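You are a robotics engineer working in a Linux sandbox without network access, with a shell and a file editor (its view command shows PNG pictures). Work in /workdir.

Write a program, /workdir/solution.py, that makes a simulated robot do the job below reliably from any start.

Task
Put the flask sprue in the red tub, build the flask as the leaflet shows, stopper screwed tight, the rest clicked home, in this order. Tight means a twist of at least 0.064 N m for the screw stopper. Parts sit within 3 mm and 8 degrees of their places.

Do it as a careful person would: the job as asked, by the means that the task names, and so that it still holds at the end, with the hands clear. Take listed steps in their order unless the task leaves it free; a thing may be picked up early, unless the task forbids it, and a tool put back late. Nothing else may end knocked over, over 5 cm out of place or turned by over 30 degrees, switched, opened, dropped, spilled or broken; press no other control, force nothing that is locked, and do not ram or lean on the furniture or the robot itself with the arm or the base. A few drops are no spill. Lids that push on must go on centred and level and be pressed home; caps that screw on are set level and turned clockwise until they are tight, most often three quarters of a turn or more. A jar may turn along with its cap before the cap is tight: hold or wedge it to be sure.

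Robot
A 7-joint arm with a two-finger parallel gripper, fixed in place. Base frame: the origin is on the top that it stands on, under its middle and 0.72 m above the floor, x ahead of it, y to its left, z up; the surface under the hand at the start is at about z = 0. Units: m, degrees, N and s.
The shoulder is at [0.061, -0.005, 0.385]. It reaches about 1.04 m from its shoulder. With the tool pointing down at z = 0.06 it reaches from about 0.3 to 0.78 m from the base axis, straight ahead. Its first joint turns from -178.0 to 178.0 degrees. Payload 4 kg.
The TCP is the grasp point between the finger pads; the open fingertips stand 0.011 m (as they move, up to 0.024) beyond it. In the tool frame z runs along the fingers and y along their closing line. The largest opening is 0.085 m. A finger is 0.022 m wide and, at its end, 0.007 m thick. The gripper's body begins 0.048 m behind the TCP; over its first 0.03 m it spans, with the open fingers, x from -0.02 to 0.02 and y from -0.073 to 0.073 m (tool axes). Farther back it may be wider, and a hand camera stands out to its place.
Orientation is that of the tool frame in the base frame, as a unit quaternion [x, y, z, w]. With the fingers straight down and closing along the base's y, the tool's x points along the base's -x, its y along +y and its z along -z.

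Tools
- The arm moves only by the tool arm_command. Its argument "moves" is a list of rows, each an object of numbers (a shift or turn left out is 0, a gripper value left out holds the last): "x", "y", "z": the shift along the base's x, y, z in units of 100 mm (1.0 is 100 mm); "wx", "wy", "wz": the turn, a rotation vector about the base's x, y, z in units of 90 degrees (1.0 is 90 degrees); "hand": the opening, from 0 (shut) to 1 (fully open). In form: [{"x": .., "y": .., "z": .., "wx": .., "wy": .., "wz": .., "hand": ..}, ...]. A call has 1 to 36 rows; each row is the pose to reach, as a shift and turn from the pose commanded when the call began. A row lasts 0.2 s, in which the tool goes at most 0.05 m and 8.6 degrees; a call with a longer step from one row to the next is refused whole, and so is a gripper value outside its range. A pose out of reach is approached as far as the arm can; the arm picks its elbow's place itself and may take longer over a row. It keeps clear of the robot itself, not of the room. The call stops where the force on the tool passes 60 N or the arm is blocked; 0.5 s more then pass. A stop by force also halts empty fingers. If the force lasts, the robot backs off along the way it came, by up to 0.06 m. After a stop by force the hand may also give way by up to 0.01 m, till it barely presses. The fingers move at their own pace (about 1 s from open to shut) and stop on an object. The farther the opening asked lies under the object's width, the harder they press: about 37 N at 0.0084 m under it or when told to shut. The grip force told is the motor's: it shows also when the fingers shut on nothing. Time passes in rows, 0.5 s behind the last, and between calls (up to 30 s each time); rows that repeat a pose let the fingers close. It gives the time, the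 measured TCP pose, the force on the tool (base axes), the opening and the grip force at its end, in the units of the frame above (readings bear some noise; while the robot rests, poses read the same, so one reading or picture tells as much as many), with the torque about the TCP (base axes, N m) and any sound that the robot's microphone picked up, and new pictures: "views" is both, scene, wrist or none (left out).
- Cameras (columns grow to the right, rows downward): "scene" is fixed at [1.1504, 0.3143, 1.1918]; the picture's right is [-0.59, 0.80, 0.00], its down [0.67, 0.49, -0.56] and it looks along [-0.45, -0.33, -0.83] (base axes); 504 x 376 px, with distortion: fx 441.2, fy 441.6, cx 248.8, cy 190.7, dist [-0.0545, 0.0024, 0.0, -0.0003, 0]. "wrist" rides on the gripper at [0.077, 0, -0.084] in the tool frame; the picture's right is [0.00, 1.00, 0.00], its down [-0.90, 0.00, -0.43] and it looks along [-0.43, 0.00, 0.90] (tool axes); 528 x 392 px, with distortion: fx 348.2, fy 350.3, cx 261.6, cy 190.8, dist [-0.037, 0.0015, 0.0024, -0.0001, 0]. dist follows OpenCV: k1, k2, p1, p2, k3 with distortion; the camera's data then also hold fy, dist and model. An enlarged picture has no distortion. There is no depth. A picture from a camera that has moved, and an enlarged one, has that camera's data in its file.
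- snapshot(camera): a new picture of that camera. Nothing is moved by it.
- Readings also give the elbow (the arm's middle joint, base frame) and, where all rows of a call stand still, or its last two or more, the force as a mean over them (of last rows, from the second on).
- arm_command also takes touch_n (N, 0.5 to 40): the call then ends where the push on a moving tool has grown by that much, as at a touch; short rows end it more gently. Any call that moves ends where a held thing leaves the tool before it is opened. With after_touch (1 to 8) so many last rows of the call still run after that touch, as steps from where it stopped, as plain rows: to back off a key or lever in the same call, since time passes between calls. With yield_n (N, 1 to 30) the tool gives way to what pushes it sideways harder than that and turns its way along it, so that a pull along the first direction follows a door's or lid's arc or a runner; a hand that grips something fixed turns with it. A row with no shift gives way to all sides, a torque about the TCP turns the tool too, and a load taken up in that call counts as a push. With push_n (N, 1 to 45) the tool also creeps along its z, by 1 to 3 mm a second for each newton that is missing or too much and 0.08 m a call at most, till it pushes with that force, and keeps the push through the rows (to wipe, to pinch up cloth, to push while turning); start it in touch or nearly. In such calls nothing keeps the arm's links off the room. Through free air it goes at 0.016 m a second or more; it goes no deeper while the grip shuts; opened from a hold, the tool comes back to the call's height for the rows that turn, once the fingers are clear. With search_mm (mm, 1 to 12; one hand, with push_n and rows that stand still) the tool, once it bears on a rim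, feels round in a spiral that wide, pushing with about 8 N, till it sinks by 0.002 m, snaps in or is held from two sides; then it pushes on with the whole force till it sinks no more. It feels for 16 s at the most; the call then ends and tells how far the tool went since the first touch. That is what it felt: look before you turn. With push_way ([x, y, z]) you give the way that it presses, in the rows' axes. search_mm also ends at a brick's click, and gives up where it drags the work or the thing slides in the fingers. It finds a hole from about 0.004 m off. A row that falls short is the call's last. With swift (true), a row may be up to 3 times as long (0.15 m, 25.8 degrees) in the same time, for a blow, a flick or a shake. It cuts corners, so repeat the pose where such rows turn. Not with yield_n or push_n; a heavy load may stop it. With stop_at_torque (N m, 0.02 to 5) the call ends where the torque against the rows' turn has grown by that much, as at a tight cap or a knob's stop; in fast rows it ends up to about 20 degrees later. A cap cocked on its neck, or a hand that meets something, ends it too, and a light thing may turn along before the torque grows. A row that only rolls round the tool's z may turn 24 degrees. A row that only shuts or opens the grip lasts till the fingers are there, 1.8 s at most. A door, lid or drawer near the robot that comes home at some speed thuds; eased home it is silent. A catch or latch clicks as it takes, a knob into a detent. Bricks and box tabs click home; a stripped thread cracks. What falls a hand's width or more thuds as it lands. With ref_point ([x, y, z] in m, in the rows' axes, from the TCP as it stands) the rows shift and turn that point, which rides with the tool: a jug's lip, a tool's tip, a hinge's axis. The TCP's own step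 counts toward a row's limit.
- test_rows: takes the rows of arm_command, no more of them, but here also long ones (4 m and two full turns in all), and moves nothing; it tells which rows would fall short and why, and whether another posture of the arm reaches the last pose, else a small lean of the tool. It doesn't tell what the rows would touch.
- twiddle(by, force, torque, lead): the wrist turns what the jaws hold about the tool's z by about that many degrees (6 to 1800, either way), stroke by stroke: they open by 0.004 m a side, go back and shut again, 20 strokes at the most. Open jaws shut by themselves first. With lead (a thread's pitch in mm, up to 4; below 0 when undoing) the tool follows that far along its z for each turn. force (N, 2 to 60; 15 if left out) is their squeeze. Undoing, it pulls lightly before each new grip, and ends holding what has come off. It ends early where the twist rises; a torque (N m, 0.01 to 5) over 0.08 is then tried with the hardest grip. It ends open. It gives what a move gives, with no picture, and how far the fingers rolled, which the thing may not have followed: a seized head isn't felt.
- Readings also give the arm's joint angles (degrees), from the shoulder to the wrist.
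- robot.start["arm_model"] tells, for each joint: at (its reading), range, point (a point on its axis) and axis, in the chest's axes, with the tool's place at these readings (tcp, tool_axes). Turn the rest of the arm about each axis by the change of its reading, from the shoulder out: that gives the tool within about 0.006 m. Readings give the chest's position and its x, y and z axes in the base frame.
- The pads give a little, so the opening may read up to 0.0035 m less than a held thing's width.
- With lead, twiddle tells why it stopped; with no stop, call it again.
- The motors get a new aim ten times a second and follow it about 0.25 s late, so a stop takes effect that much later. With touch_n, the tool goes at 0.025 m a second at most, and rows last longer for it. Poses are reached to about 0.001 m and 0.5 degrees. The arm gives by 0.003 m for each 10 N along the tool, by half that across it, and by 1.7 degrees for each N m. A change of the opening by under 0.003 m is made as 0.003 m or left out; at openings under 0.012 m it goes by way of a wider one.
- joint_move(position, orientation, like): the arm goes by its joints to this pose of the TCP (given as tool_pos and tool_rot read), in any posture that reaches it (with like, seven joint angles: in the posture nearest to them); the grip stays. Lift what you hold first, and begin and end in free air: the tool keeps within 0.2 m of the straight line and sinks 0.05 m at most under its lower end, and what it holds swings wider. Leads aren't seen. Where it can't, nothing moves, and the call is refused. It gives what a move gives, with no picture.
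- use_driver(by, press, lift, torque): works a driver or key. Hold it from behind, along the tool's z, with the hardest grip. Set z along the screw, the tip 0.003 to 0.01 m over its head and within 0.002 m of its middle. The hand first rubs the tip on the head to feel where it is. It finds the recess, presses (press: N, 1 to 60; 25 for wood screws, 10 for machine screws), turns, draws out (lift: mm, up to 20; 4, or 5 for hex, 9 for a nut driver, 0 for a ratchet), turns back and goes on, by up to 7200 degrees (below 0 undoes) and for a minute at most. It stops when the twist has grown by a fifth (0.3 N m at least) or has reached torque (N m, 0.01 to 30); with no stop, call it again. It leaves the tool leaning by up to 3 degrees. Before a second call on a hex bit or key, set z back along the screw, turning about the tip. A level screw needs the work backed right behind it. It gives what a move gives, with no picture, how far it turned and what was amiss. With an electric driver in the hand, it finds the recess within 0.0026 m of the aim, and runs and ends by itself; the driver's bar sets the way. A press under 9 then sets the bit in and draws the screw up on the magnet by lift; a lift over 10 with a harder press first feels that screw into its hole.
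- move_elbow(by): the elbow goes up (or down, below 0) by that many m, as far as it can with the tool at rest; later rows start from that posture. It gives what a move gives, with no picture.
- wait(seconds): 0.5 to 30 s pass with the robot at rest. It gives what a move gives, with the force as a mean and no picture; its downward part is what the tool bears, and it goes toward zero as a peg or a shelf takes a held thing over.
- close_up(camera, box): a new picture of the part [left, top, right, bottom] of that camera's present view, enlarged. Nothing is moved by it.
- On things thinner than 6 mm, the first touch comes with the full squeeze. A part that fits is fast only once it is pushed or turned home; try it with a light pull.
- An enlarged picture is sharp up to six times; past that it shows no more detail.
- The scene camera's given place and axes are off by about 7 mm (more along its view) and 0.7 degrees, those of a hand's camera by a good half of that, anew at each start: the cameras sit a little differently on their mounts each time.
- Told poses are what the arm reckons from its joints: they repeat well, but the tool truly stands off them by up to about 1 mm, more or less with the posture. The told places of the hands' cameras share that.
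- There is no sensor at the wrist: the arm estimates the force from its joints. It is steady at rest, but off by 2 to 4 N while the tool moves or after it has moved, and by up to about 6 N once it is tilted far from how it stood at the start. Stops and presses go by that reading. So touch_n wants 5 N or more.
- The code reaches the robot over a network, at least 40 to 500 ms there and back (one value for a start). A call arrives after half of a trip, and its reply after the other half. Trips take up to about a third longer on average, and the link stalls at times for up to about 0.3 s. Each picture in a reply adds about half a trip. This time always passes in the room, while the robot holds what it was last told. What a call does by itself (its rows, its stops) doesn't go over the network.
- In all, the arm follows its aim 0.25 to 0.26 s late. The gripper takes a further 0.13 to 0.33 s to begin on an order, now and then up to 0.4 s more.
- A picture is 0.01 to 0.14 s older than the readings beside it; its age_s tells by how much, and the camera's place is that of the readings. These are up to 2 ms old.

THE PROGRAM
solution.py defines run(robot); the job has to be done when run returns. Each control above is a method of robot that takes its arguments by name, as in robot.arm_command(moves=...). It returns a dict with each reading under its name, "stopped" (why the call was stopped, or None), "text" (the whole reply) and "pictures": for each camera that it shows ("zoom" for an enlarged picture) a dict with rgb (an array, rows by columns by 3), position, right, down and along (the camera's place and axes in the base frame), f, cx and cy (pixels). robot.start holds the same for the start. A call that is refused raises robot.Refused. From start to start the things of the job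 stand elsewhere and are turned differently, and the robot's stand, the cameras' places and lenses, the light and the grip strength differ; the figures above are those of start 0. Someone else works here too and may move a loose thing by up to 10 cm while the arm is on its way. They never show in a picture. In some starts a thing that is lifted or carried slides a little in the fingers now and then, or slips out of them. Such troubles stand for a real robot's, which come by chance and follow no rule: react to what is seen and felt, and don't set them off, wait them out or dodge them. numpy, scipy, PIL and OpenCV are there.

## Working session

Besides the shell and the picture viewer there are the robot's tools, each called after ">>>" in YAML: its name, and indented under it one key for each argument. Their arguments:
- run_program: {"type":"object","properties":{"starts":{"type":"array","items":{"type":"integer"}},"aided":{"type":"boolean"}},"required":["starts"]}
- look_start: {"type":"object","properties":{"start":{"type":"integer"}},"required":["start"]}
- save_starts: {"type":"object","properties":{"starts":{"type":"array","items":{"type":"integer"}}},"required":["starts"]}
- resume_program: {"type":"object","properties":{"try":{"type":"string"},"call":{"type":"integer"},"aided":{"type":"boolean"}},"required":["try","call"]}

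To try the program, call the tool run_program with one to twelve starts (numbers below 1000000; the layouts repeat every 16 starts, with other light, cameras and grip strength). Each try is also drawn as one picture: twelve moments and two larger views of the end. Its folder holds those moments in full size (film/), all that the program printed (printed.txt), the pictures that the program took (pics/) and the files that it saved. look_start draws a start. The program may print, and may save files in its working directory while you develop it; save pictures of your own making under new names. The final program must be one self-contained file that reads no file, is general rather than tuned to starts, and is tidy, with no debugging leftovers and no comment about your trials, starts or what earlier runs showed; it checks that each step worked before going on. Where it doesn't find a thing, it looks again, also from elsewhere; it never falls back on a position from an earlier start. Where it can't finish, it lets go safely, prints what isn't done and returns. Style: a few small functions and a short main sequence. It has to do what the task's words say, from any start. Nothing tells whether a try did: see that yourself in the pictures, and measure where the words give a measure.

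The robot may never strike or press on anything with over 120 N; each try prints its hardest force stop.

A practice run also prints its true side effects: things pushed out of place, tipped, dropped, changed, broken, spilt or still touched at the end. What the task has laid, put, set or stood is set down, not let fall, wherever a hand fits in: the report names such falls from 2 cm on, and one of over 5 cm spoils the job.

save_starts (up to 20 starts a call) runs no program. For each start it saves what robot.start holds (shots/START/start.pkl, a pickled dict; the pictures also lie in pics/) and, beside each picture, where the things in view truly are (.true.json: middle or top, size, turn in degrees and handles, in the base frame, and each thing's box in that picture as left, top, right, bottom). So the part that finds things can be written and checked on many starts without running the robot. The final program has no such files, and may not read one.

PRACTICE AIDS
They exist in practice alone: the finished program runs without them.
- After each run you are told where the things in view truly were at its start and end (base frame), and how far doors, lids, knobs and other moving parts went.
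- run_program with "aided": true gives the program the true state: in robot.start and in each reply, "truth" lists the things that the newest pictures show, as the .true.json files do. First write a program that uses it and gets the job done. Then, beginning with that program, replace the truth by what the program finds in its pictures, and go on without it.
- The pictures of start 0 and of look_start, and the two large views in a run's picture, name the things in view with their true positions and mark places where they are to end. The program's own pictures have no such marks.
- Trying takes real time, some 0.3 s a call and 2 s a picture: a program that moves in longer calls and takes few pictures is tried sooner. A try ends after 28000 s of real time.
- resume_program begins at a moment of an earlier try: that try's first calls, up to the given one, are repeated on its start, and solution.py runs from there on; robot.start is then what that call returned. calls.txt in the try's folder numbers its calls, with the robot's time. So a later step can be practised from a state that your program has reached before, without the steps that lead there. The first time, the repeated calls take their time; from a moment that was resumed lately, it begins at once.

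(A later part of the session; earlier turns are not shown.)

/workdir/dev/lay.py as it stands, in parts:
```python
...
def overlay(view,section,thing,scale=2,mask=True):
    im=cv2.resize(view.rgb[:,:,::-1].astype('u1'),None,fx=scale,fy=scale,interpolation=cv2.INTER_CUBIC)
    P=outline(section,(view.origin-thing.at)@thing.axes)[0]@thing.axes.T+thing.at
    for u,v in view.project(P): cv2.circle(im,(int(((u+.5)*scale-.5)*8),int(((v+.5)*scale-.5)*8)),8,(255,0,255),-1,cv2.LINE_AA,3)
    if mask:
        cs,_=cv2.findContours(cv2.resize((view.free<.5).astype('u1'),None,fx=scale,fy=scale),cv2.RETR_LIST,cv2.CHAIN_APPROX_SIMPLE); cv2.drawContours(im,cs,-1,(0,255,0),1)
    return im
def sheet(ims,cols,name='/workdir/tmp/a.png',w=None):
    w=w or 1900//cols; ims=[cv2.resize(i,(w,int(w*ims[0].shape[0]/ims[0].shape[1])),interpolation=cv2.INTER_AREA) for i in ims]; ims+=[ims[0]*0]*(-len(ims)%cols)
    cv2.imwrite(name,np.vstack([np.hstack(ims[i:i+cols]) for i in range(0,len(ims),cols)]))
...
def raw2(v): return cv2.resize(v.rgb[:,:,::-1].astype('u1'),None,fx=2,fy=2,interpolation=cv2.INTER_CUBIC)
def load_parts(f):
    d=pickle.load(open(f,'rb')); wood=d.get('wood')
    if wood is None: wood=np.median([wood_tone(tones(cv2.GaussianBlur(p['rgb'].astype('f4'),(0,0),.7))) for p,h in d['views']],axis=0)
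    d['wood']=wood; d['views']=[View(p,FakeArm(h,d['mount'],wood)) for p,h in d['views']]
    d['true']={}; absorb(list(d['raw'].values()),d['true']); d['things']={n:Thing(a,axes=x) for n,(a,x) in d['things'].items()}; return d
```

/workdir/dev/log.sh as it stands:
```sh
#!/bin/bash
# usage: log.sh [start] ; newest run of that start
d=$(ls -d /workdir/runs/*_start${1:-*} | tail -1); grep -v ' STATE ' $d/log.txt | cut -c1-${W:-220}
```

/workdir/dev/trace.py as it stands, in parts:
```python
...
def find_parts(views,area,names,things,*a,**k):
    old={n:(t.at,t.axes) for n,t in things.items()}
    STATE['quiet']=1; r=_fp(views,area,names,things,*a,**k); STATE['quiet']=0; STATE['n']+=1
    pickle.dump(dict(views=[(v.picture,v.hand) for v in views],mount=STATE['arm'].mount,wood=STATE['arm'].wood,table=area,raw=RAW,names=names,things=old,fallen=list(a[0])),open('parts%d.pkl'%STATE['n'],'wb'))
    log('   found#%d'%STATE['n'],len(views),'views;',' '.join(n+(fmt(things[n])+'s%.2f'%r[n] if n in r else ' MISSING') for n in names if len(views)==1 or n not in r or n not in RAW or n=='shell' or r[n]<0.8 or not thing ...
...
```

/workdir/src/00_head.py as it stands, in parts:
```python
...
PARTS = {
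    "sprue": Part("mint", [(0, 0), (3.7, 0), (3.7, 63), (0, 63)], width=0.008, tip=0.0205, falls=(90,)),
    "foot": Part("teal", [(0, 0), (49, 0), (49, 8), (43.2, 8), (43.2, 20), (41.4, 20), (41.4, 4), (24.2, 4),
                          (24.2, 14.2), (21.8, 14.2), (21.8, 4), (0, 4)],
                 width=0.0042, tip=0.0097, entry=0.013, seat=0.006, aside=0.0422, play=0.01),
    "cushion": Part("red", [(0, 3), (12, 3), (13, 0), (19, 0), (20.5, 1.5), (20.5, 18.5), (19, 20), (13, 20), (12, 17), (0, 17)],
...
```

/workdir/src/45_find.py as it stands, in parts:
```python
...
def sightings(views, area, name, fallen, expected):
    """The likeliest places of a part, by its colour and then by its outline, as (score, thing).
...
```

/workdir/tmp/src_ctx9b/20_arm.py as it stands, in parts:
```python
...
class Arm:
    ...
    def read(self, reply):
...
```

View /workdir/runs/064_start92/film.png

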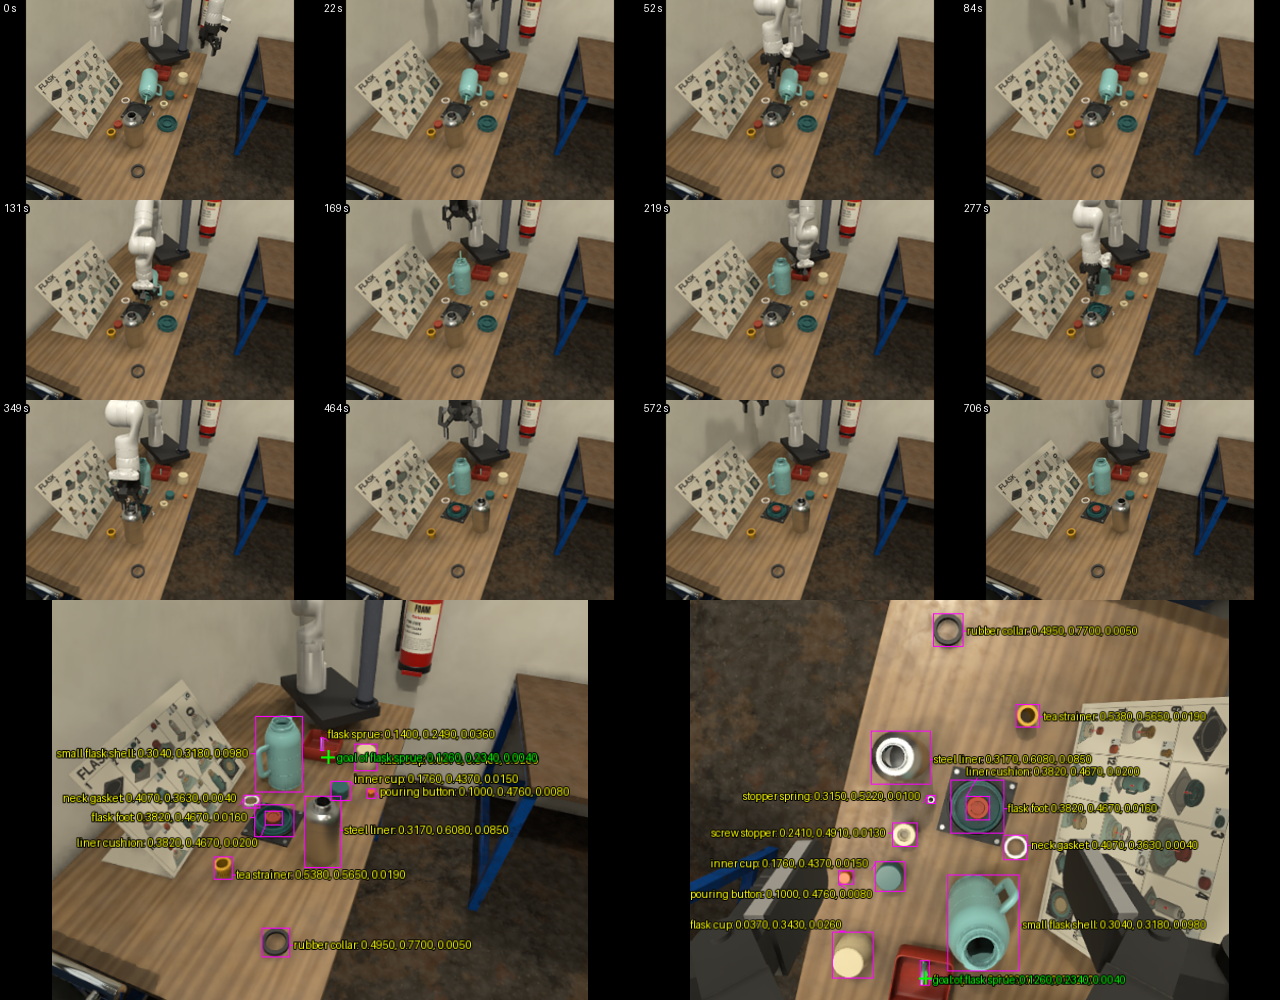

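```bash
cd /workdir; cat > tmp/q.py <<'E'
exec(open('/workdir/dev/lay.py').read())
d=load_parts('runs/064_start92/parts6.pkl')
print(d['raw']['liner'])
print(d['table'].reshape(-1,2))
for s,t in sightings(d['views'],d['table'],'liner',True,[]): print(round(s,2),t.at.round(3),t.yaw,t.axes[2,2].round(2))
sheet([raw2(v) for v in d['views']],4)
E
python tmp/q.py
```

```text
{'name': 'steel liner', 'centre': [0.317, 0.608, 0.085], 'size': [0.078, 0.078, 0.169], 'yaw': 34.0, 'tilt': 0, 'foot_top_z': [0.0, 0.169]}
[[ 0.9889604   0.5073986 ]
 [ 0.52694     0.969387  ]
 [-0.31903067  0.12335766]
 [ 0.1429897  -0.33863068]]
0.67 [0.318 0.608 0.   ] 61.0 1.0
0.84 [-0.36   0.098  0.039] 52.449470362252384 0.0
```

```bash
cd /workdir; for s in 89 93; do echo == $s; W=210 dev/log.sh $s | grep -E 'CHAOS|found#|TROUBLE|look_for|stage|pick_up|sprue_in' | tail -n +3 | head -42; done
```

```text
== 89
188  344    found#2 1 views; gasket(263.1 -396.2 0.0)y0s0.94
189  344    found#3 1 views; gasket(262.8 -396.3 0.0)y0s1.24
189  344    look_for gasket -> None | (262.8 -396.3 0.0)y0  TRUE(263.0 -396.0 0.0) y-37.0 t0
189  344 stage shell
189  344 pick_up shell -61 80
218  398    found#4 1 views; shell(186.7 -451.5 0.0)y61s0.86
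219  398    found#5 1 views; shell(186.2 -451.4 0.0)y61s0.92
219  398    look_for shell -> None | (186.2 -451.4 0.0)y61  TRUE(187.0 -451.0 0.5) y31.0 t0
245  452 CHAOS drop sprue (191.2 -448.6 320.0)
245  452 !! TROUBLE in put_in_tub : the arm was stopped on its way: chaos w0.0 sq29
295  521    found#6 10 views; sprue(247.8 -415.7 0.0)y0s0.79 shell(185.1 -452.6 0.0)y61s0.85
300  551    found#7 1 views; sprue(143.3 -380.7 0.0)y0s0.62
301  551    found#8 1 views; sprue(148.7 -376.6 0.0)y0s0.63
301  551    look_for sprue -> None | (148.7 -376.6 0.0)y0  TRUE(182.0 -446.0 3.0) y-176.0 t92
301  551 pick_up sprue 180 -30
305  559 !! TROUBLE in locate : the sprue is not where it was w21.7 sq0
355  630    found#9 10 views; sprue(438.5 -562.5 0.0)y61s0.50 shell(185.0 -452.7 0.0)y61s0.84
361  669    found#10 1 views; sprue(411.2 -603.5 0.0)y61s0.65
362  669    found#11 1 views; sprue MISSING
362  669 !! TROUBLE in look_for : the sprue is not where it was w85.1 sq0
368  680    sprue_in_tub -> False |   TRUE(182.0 -446.0 3.0) y-176.0 t92
368  680 stage shell [sprue]
368  680 !! TROUBLE in stage : there is no free place for the shell w85.1 sq0
418  747    found#12 10 views; sprue(441.1 -567.6 0.0)y61s0.48 shell(185.2 -452.2 0.0)y61s0.85
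422  784    found#13 1 views; sprue(410.7 -604.3 0.0)y61s0.67
423  784    found#14 1 views; sprue MISSING
423  784 !! TROUBLE in look_for : the sprue is not where it was w85.1 sq0
429  795    sprue_in_tub -> False |   TRUE(182.0 -446.0 3.0) y-176.0 t92
429  795 stage shell [sprue]
429  795 !! TROUBLE in stage : there is no free place for the shell w85.1 sq0
479  862    found#15 10 views; sprue(438.8 -563.1 0.0)y61s0.53 shell(185.1 -452.3 0.0)y61s0.85
485  900    found#16 1 views; sprue(441.1 -574.9 0.0)y61s0.58
486  900    found#17 1 views; sprue(410.9 -596.4 0.0)y61s0.49
486  900    look_for sprue -> None | (410.9 -596.4 0.0)y61  TRUE(182.0 -446.0 3.0) y-176.0 t92
486  900 stage inner cup [inner cup, sprue]
486  900 pick_up inner cup 300 10
507  933    found#18 1 views; inner cup(494.6 -445.8 30.0)y119t180.0s1.42
508  933    found#19 1 views; inner cup(494.1 -445.5 0.0)y61s1.79
508  933    look_for inner cup -> None | (494.1 -445.5 0.0)y61  TRUE(494.0 -445.0 0.0) y101.0 t0
508  933 pick_up sprue 315 -10
512  944 !! TROUBLE in locate : the sprue is not where it was w22.0 sq0
== 93
 82  131    found#2 1 views; foot(595.5 54.7 0.0)y0s1.05
 83  131    found#3 1 views; foot(594.9 54.6 0.0)y0s1.22
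 83  131    look_for foot -> None | (594.9 54.6 0.0)y0  TRUE(594.0 56.0 0.0) y74.0 t0
109  178 CHAOS drop sprue (399.0 -176.5 320.1)
109  178 !! TROUBLE in put_in_tub : the arm was stopped on its way: chaos w0.0 sq23
157  235    found#4 10 views; sprue(330.9 -158.5 0.0)y0s0.65 foot(595.8 54.8 0.0)y0s0.61 shell(403.0 -178.6 0.0)y61s0.90
161  256    found#5 1 views; sprue(286.9 -147.2 0.0)y0s0.80
162  256    found#6 1 views; sprue(288.2 -147.4 0.0)y0s0.88
162  256    look_for sprue -> None | (288.2 -147.4 0.0)y0  TRUE(402.0 -177.0 185.5) y169.0 t0
166  262    found#7 1 views; foot(595.9 54.9 0.0)y0s1.07
167  262    found#8 1 views; foot(595.0 54.8 0.0)y0s1.21
167  262    look_for foot -> None | (595.0 54.8 0.0)y0  TRUE(594.0 56.0 0.0) y74.0 t0
167  262 !! TROUBLE in remove_sprue : the hand cannot get at the sprue w84.6 sq0
220  326    found#9 10 views; sprue(330.9 -158.7 0.0)y0s0.65 foot(595.9 54.8 0.0)y0s0.61 shell(403.5 -179.0 0.0)y61s0.90
224  348    found#10 1 views; sprue(287.1 -147.6 0.0)y0s0.79
225  348    found#11 1 views; sprue(288.0 -147.4 0.0)y0s0.91
225  348    look_for sprue -> None | (288.0 -147.4 0.0)y0  TRUE(402.0 -177.0 185.5) y169.0 t0
229  354    found#12 1 views; foot(595.6 54.7 0.0)y0s1.05
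230  354    found#13 1 views; foot(595.0 54.8 0.0)y0s1.23
230  354    look_for foot -> None | (595.0 54.8 0.0)y0  TRUE(594.0 56.0 0.0) y74.0 t0
230  354 !! TROUBLE in remove_sprue : the hand cannot get at the sprue w84.6 sq0
280  414    found#14 10 views; sprue(340.0 -168.2 0.0)y0s0.66 foot(595.8 54.9 0.0)y0s0.62 shell(403.1 -178.8 0.0)y61s0.91
284  436    found#15 1 views; sprue(425.5 -102.1 0.0)y0s0.85
285  436    found#16 1 views; sprue(424.6 -93.8 0.0)y0s0.87
285  436    look_for sprue -> None | (424.6 -93.8 0.0)y0  TRUE(402.0 -177.0 185.5) y169.0 t0
289  442    found#17 1 views; foot(595.6 54.6 0.0)y0s1.07
290  442    found#18 1 views; foot(594.7 54.6 0.0)y0s1.20
290  442    look_for foot -> None | (594.7 54.6 0.0)y0  TRUE(594.0 56.0 0.0) y74.0 t0
290  442 pick_up sprue 30 -20
294  448 !! TROUBLE in locate : the sprue is not where it was w21.5 sq0
344  508    found#19 10 views; sprue(295.1 25.7 0.0)y61s0.52 foot(595.6 54.2 0.0)y0s0.62 shell(404.0 -179.8 0.0)y61s0.96
349  536    found#20 1 views; foot(595.9 54.6 0.0)y0s1.07
350  536    found#21 1 views; foot(595.1 54.8 0.0)y0s1.19
350  536    look_for foot -> None | (595.1 54.8 0.0)y0  TRUE(594.0 56.0 0.0) y74.0 t0
355  543    found#22 1 views; sprue(305.8 20.1 0.0)y61s0.49
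356  543    found#23 1 views; sprue(315.6 20.2 0.0)y61s0.78
356  543    look_for sprue -> None | (315.6 20.2 0.0)y61  TRUE(402.0 -177.0 185.5) y169.0 t0
356  543 stage inner cup [inner cup, sprue]
356  543 pick_up inner cup 330 -10
377  572    found#24 1 views; inner cup(388.9 49.0 0.0)y61s1.51
378  572    found#25 1 views; inner cup(388.5 48.8 0.0)y61s1.86
378  572    look_for inner cup -> None | (388.5 48.8 0.0)y61  TRUE(388.0 50.0 0.0) y-99.0 t0
```

```bash
cd /workdir; grep -h 'found#.* 1 views' runs/06[2-4]_*/log.txt | sed -E 's/.*views; ([a-z ]+)\(.*s([0-9.]+)$/\1 \2/' | awk '{n=$1; if (NF==3) n=$1"_"$2; a[n]=a[n]" "$NF} END{for(k in a) print k, a[k]}' | python -c "
import sys
for l in sys.stdin:
    p=l.split()
    try: print(p[0],sorted(map(float,p[1:])))
    except: pass
"; W=210 dev/log.sh 94 | grep -E -A12 'CHAOS' | head -30
```

```text
inner_cup [1.29, 1.29, 1.33, 1.38, 1.42, 1.49, 1.49, 1.49, 1.5, 1.51, 1.51, 1.51, 1.52, 1.52, 1.52, 1.52, 1.52, 1.53, 1.53, 1.53, 1.55, 1.57, 1.58, 1.58, 1.59, 1.65, 1.67, 1.74, 1.78, 1.78, 1.78, 1.79, 1.79, 1.79, 1.8, 1.84, 1.85, 1.85, 1.85, 1.85, 1.86, 1.87, 1.88, 1.88, 1.89, 1.89, 1.89, 1.9, 1.9, 1.91]
strainer [0.56, 0.56, 0.57, 0.58, 0.58, 0.6, 0.6, 0.61, 0.63, 0.64, 0.64, 0.65, 0.7, 0.71, 0.71, 0.71, 0.72, 0.72, 0.75, 0.75, 0.77, 0.77, 0.78, 0.9, 0.92, 0.92, 0.94, 0.94, 0.95, 0.95, 0.96, 0.97, 0.97, 1.0, 1.01, 1.02, 1.02, 1.03, 1.03, 1.03, 1.04, 1.04, 1.04, 1.05, 1.05, 1.05, 1.05, 1.06, 1.07, 1.08, 1.08, 1.09, 1.13, 1.15, 1.15, 1.16, 1.17, 1.17, 1.18, 1.18, 1.18, 1.2, 1.2, 1.21, 1.22, 1.22, 1.23, 1.23, 1.24, 1.25, 1.26, 1.27, 1.27, 1.27, 1.28, 1.28, 1.29, 1.3, 1.3, 1.31, 1.31, 1.33, 1.33, 1.34, 1.34, 1.34, 1.35, 1.35, 1.36, 1.4, 1.41, 1.42, 1.45, 1.45, 1.45, 1.45, 1.46, 1.46, 1.46, 1.47, 1.48, 1.49, 1.5, 1.51, 1.51, 1.51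, 1.51, 1.52, 1.54, 1.54, 1.54, 1.55, 1.57, 1.58, 1.58, 1.58, 1.63, 1.64, 1.67, 1.73]
liner [0.9, 0.92, 0.95, 0.97, 0.97, 0.98, 0.99, 0.99, 1.0, 1.01, 1.02, 1.03, 1.03, 1.03, 1.04, 1.07, 1.09, 1.1, 1.1, 1.12, 1.13, 1.13, 1.13, 1.13, 1.13, 1.15, 1.16, 1.16, 1.16, 1.16, 1.16, 1.17, 1.18, 1.19, 1.2, 1.25, 1.26, 1.27, 1.28, 1.31, 1.32, 1.32, 1.35, 1.36, 1.49, 1.55]
foot [0.97, 1.0, 1.05, 1.05, 1.07, 1.07, 1.07, 1.16, 1.17, 1.17, 1.18, 1.19, 1.19, 1.19, 1.2, 1.21, 1.21, 1.22, 1.23, 1.26, 1.33, 1.34, 1.43, 1.44, 1.46, 1.47]
gasket [0.91, 0.94, 1.24, 1.25, 1.27, 1.46, 1.55, 1.73, 1.94, 1.96]
stopper [1.22, 1.28, 1.29, 1.32, 1.36, 1.42, 1.45, 1.46, 1.49, 1.54, 1.55, 1.58]
sprue [0.49, 0.49, 0.58, 0.62, 0.63, 0.65, 0.67, 0.78, 0.79, 0.8, 0.85, 0.87, 0.88, 0.91]
shell [0.61, 0.8, 0.8, 0.81, 0.84, 0.84, 0.84, 0.86, 0.86, 0.86, 0.86, 0.86, 0.87, 0.88, 0.88, 0.88, 0.88, 0.88, 0.89, 0.89, 0.89, 0.89, 0.9, 0.9, 0.9, 0.9, 0.91, 0.91, 0.92, 0.92, 0.93, 0.94, 0.94, 0.95, 0.97, 0.99]
cup [1.04, 1.17, 1.27, 1.27, 1.32, 1.33, 1.35, 1.36, 1.37, 1.37, 1.39, 1.4, 1.46, 1.51, 1.59, 1.59, 1.6, 1.67]
spring [1.04, 1.04, 1.07, 1.07, 1.09, 1.1, 1.11, 1.11, 1.13, 1.15, 1.18, 1.24, 1.26, 1.3, 1.38, 1.39, 1.4, 1.41, 1.45, 1.47]
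button [0.75, 0.75, 0.77, 0.77, 0.77, 0.78, 0.81, 0.82, 0.94, 0.97, 1.06, 1.1, 1.14, 1.16, 1.22, 1.23, 1.23, 1.24, 1.24, 1.24, 1.25, 1.25, 1.25, 1.25, 1.25, 1.25, 1.26, 1.28, 1.32, 1.33, 1.33, 1.36, 1.41, 1.42, 1.43, 1.43, 1.43, 1.45, 1.45, 1.47, 1.47, 1.48, 1.48, 1.48, 1.49, 1.49, 1.49, 1.5, 1.5, 1.5, 1.51, 1.51, 1.52, 1.55, 1.57, 1.58, 1.64, 1.64, 1.7, 1.7, 1.72, 1.73, 1.73, 1.74, 1.75, 1.75, 1.77, 1.8, 1.8, 1.8, 1.81, 1.83, 1.83, 1.83, 1.85, 1.87, 1.87, 1.88, 1.97, 1.98, 1.99, 2.01]
cushion [0.45, 0.51, 1.44, 1.44, 1.44, 1.45, 1.46, 1.49, 1.5, 1.5, 1.5, 1.5, 1.53, 1.57, 1.57, 1.6, 1.78, 1.81, 1.84, 1.84, 1.85, 1.85, 1.85, 1.87, 1.88, 1.91, 1.94, 1.94, 1.95, 1.98]
collar [1.43, 1.44, 1.44, 1.45, 1.46, 1.46, 1.49, 1.5, 1.5, 1.51, 1.52, 1.53, 1.53, 1.54, 1.56, 1.56, 1.8, 1.8, 1.82, 1.84, 1.84, 1.85, 1.86, 1.87, 1.89, 1.89, 1.92, 1.93, 1.94, 1.94, 1.95, 1.97]
  1    1 CHAOS ['spring']
  2    3 survey
 36   58    calibrated (599.3 258.2 0.0)y3 -> (600.3 260.3 0.0)y0 0.1 (-0.7 -2.8 -7.9 -2.2 -2.5 2.2)
 67   98    found#1 10 views; shell(409.6 116.5 48.0)y95t90.0s1.19 button(368.7 458.3 0.0)y0s0.73
 72  124    found#2 1 views; button(368.3 459.1 0.0)y0s1.43
 73  124    found#3 1 views; button(368.4 458.7 0.0)y0s1.83
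 73  124    look_for button -> None | (368.4 458.7 0.0)y0  TRUE(368.0 458.0 0.0) y91.0 t0
 73  124 remove_sprue
 73  124 stage shell
 73  124 pick_up shell -61 80
 77  130       fit#1 shell moved (-0.6 0.7 0.0) sharp 0.21
 77  130    locate shell (409.6 116.5 48.0)y95t90.0 -> (409.1 117.1 48.0)y95t90.0 |   TRUE(386.0 211.0 40.0) y-175.0 t90
 84  141    REFUSED joint_move it found no way there; nothing moved [47 32 -3 88 10 67 41] [  69   60    0   86   50  102 -154] (401.8 235.8 277.1)
--
643 1171 CHAOS drop spring (706.6 482.7 71.6)
643 1171 !! TROUBLE in put_down : the arm was stopped on its way: chaos w8.5 sq0
643 1171 recover
645 1173 survey
694 1233    found#15 10 views; spring(708.7 491.3 6.6)y120t90.0s0.87 button(368.2 458.6 0.0)y0s0.62
700 1254    found#16 1 views; spring(708.5 491.9 6.6)y118t90.0s1.04
701 1254    found#17 1 views; spring(700.0 509.1 6.6)y-66t90.0s1.04
701 1254    look_for spring -> None | (700.0 509.1 6.6)y-66t90.0  TRUE(704.0 500.0 7.0) y-152.0 t90
705 1260    found#18 1 views; button(368.2 459.4 0.0)y0s1.43
706 1260    found#19 1 views; button(368.3 459.0 0.0)y0s1.87
706 1260    look_for button -> None | (368.3 459.0 0.0)y0  TRUE(368.0 458.0 0.0) y91.0 t0
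706 1260 add_part spring
706 1260 stage spring
```

```bash
cd /workdir; grep -H -E 'found#.*sprue\(' runs/0[56]*/log.txt | grep -v -E '064_start(89|93)' | cut -c1-200 | head -20; grep -H -E 'found#.* 1 views; (button|cushion|shell).*s0\.[4-7]' runs/06[2-4]*/log.txt | cut -c1-150 | head -20; cat tmp/chaos.py
```

```text
runs/062_start68/log.txt:790 1594    found#24 1 views; button(404.8 -129.4 0.0)y61s0.77
runs/062_start75/log.txt:254  470    found#7 1 views; button(372.1 -317.5 0.0)y61s0.78
runs/062_start77/log.txt:468  884    found#24 1 views; button(546.0 -59.1 0.0)y61s0.75
runs/062_start77/log.txt:572 1088    found#33 1 views; button(545.9 -58.7 0.0)y61s0.77
runs/062_start77/log.txt:690 1320    found#42 1 views; button(546.1 -58.7 0.0)y61s0.77
runs/062_start77/log.txt:762 1457    found#49 1 views; button(546.3 -58.6 0.0)y61s0.75
runs/062_start78/log.txt:376  663    found#12 1 views; cushion(253.5 193.3 0.0)y61s0.45
runs/062_start78/log.txt:377  663    found#13 1 views; cushion(274.1 187.6 20.5)y172t90.0s0.51
runs/062_start79/log.txt:117  216    found#7 1 views; shell(286.8 -70.7 0.0)y61s0.61
CHAOS={'on':None,'n':0}
_sw=Arm.swing
def sw(self,goal):
    if CHAOS['on'] is None:
        k=int(self.lens['rgb'].astype(int).sum())%12
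        CHAOS['on']=[['sprue'],['sprue'],['sprue'],['sprue'],['spring'],['button'],['strainer'],['stopper'],['inner cup'],['gasket'],['liner'],['sprue']][k]; log('CHAOS',CHAOS['on'])
    r=_sw(self,goal)
    if self.holding in CHAOS['on']:
        CHAOS['n']+=1
        if CHAOS['n']==2:
            CHAOS['on']=[]; a=self.asked; self.grip(self.opening+0.01); self.grip(a); log('CHAOS drop',self.holding,mm(self.position)); self.stopped='chaos'; return False
    return r
Arm.swing=sw
```

```bash
cd /workdir; cat > tmp/q.py <<'E'
exec(open('/workdir/dev/lay.py').read())
ims=[]
for f in ['064_start89/parts7','064_start89/parts8','064_start89/parts17','064_start93/parts6','064_start93/parts16','064_start93/parts23']:
    d=load_parts('runs/'+f+'.pkl'); v=d['views'][0]
    th=dict(d['things']); s=find_parts([v],d['table'],['sprue'],th,d['fallen']); print(s)
    ims.append(overlay(v,PARTS['sprue'].section,th['sprue']))
sheet(ims,3)
E
python tmp/q.py
```

```text
{'sprue': np.float64(0.615979117267175)}
{'sprue': np.float64(0.6297668834049405)}
{'sprue': np.float64(0.4874051700467017)}
{'sprue': np.float64(0.8832597973975297)}
{'sprue': np.float64(0.871514215667637)}
{'sprue': np.float64(0.77834319825568)}
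```

View /workdir/tmp/a.png

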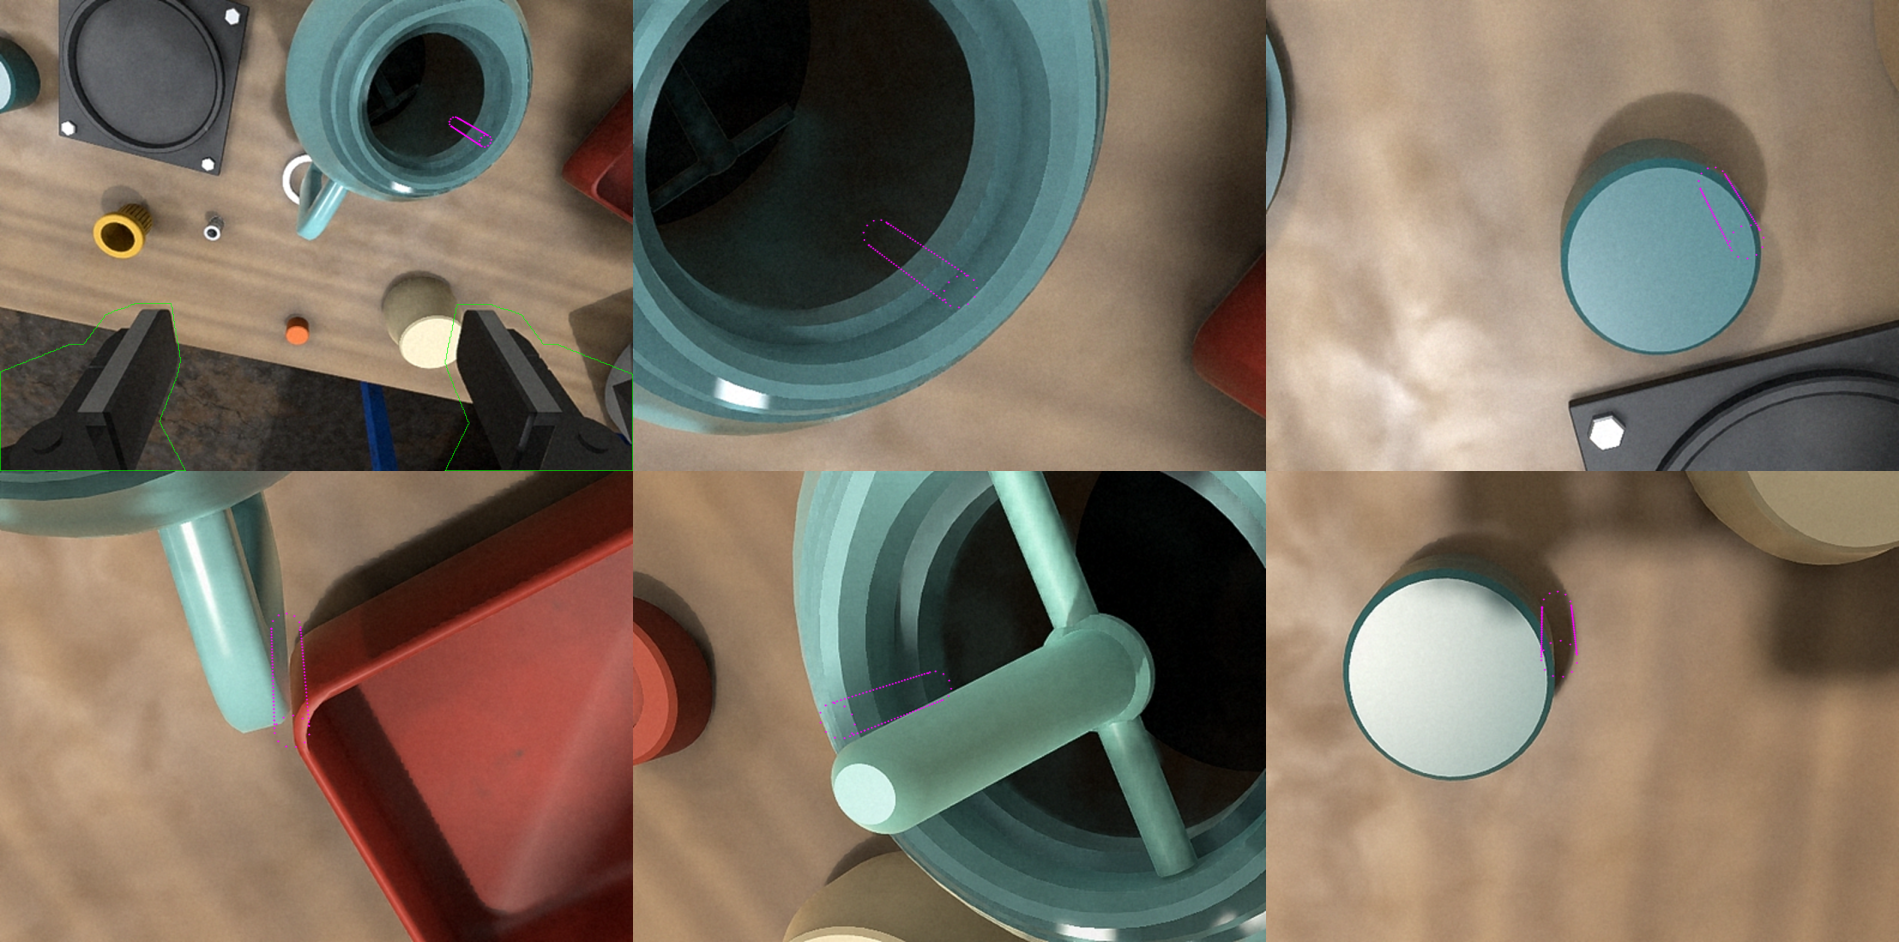

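```bash
cd /workdir; rm -rf tmp/src_ctx10a; cp -r src tmp/src_ctx10a; ls runs/064_start95/pics | tail -4; tail -12 runs/064_start95/calls.txt | cut -c1-200; cp $(ls runs/064_start95/pics/*.png | tail -1) tmp/a.png
```

```text
090_zoom.json
090_zoom.png
104_zoom.json
104_zoom.png
73 128.4 s close_up
74 129.4 s arm_command
75 130.3 s arm_command
76 133.6 s arm_command
77 134.4 s arm_command
78 136.4 s arm_command
79 137.9 s arm_command
80 139.5 s arm_command
81 142.0 s joint_move
82 144.4 s joint_move
83 145.5 s arm_command
84 145.6 s close_up
```

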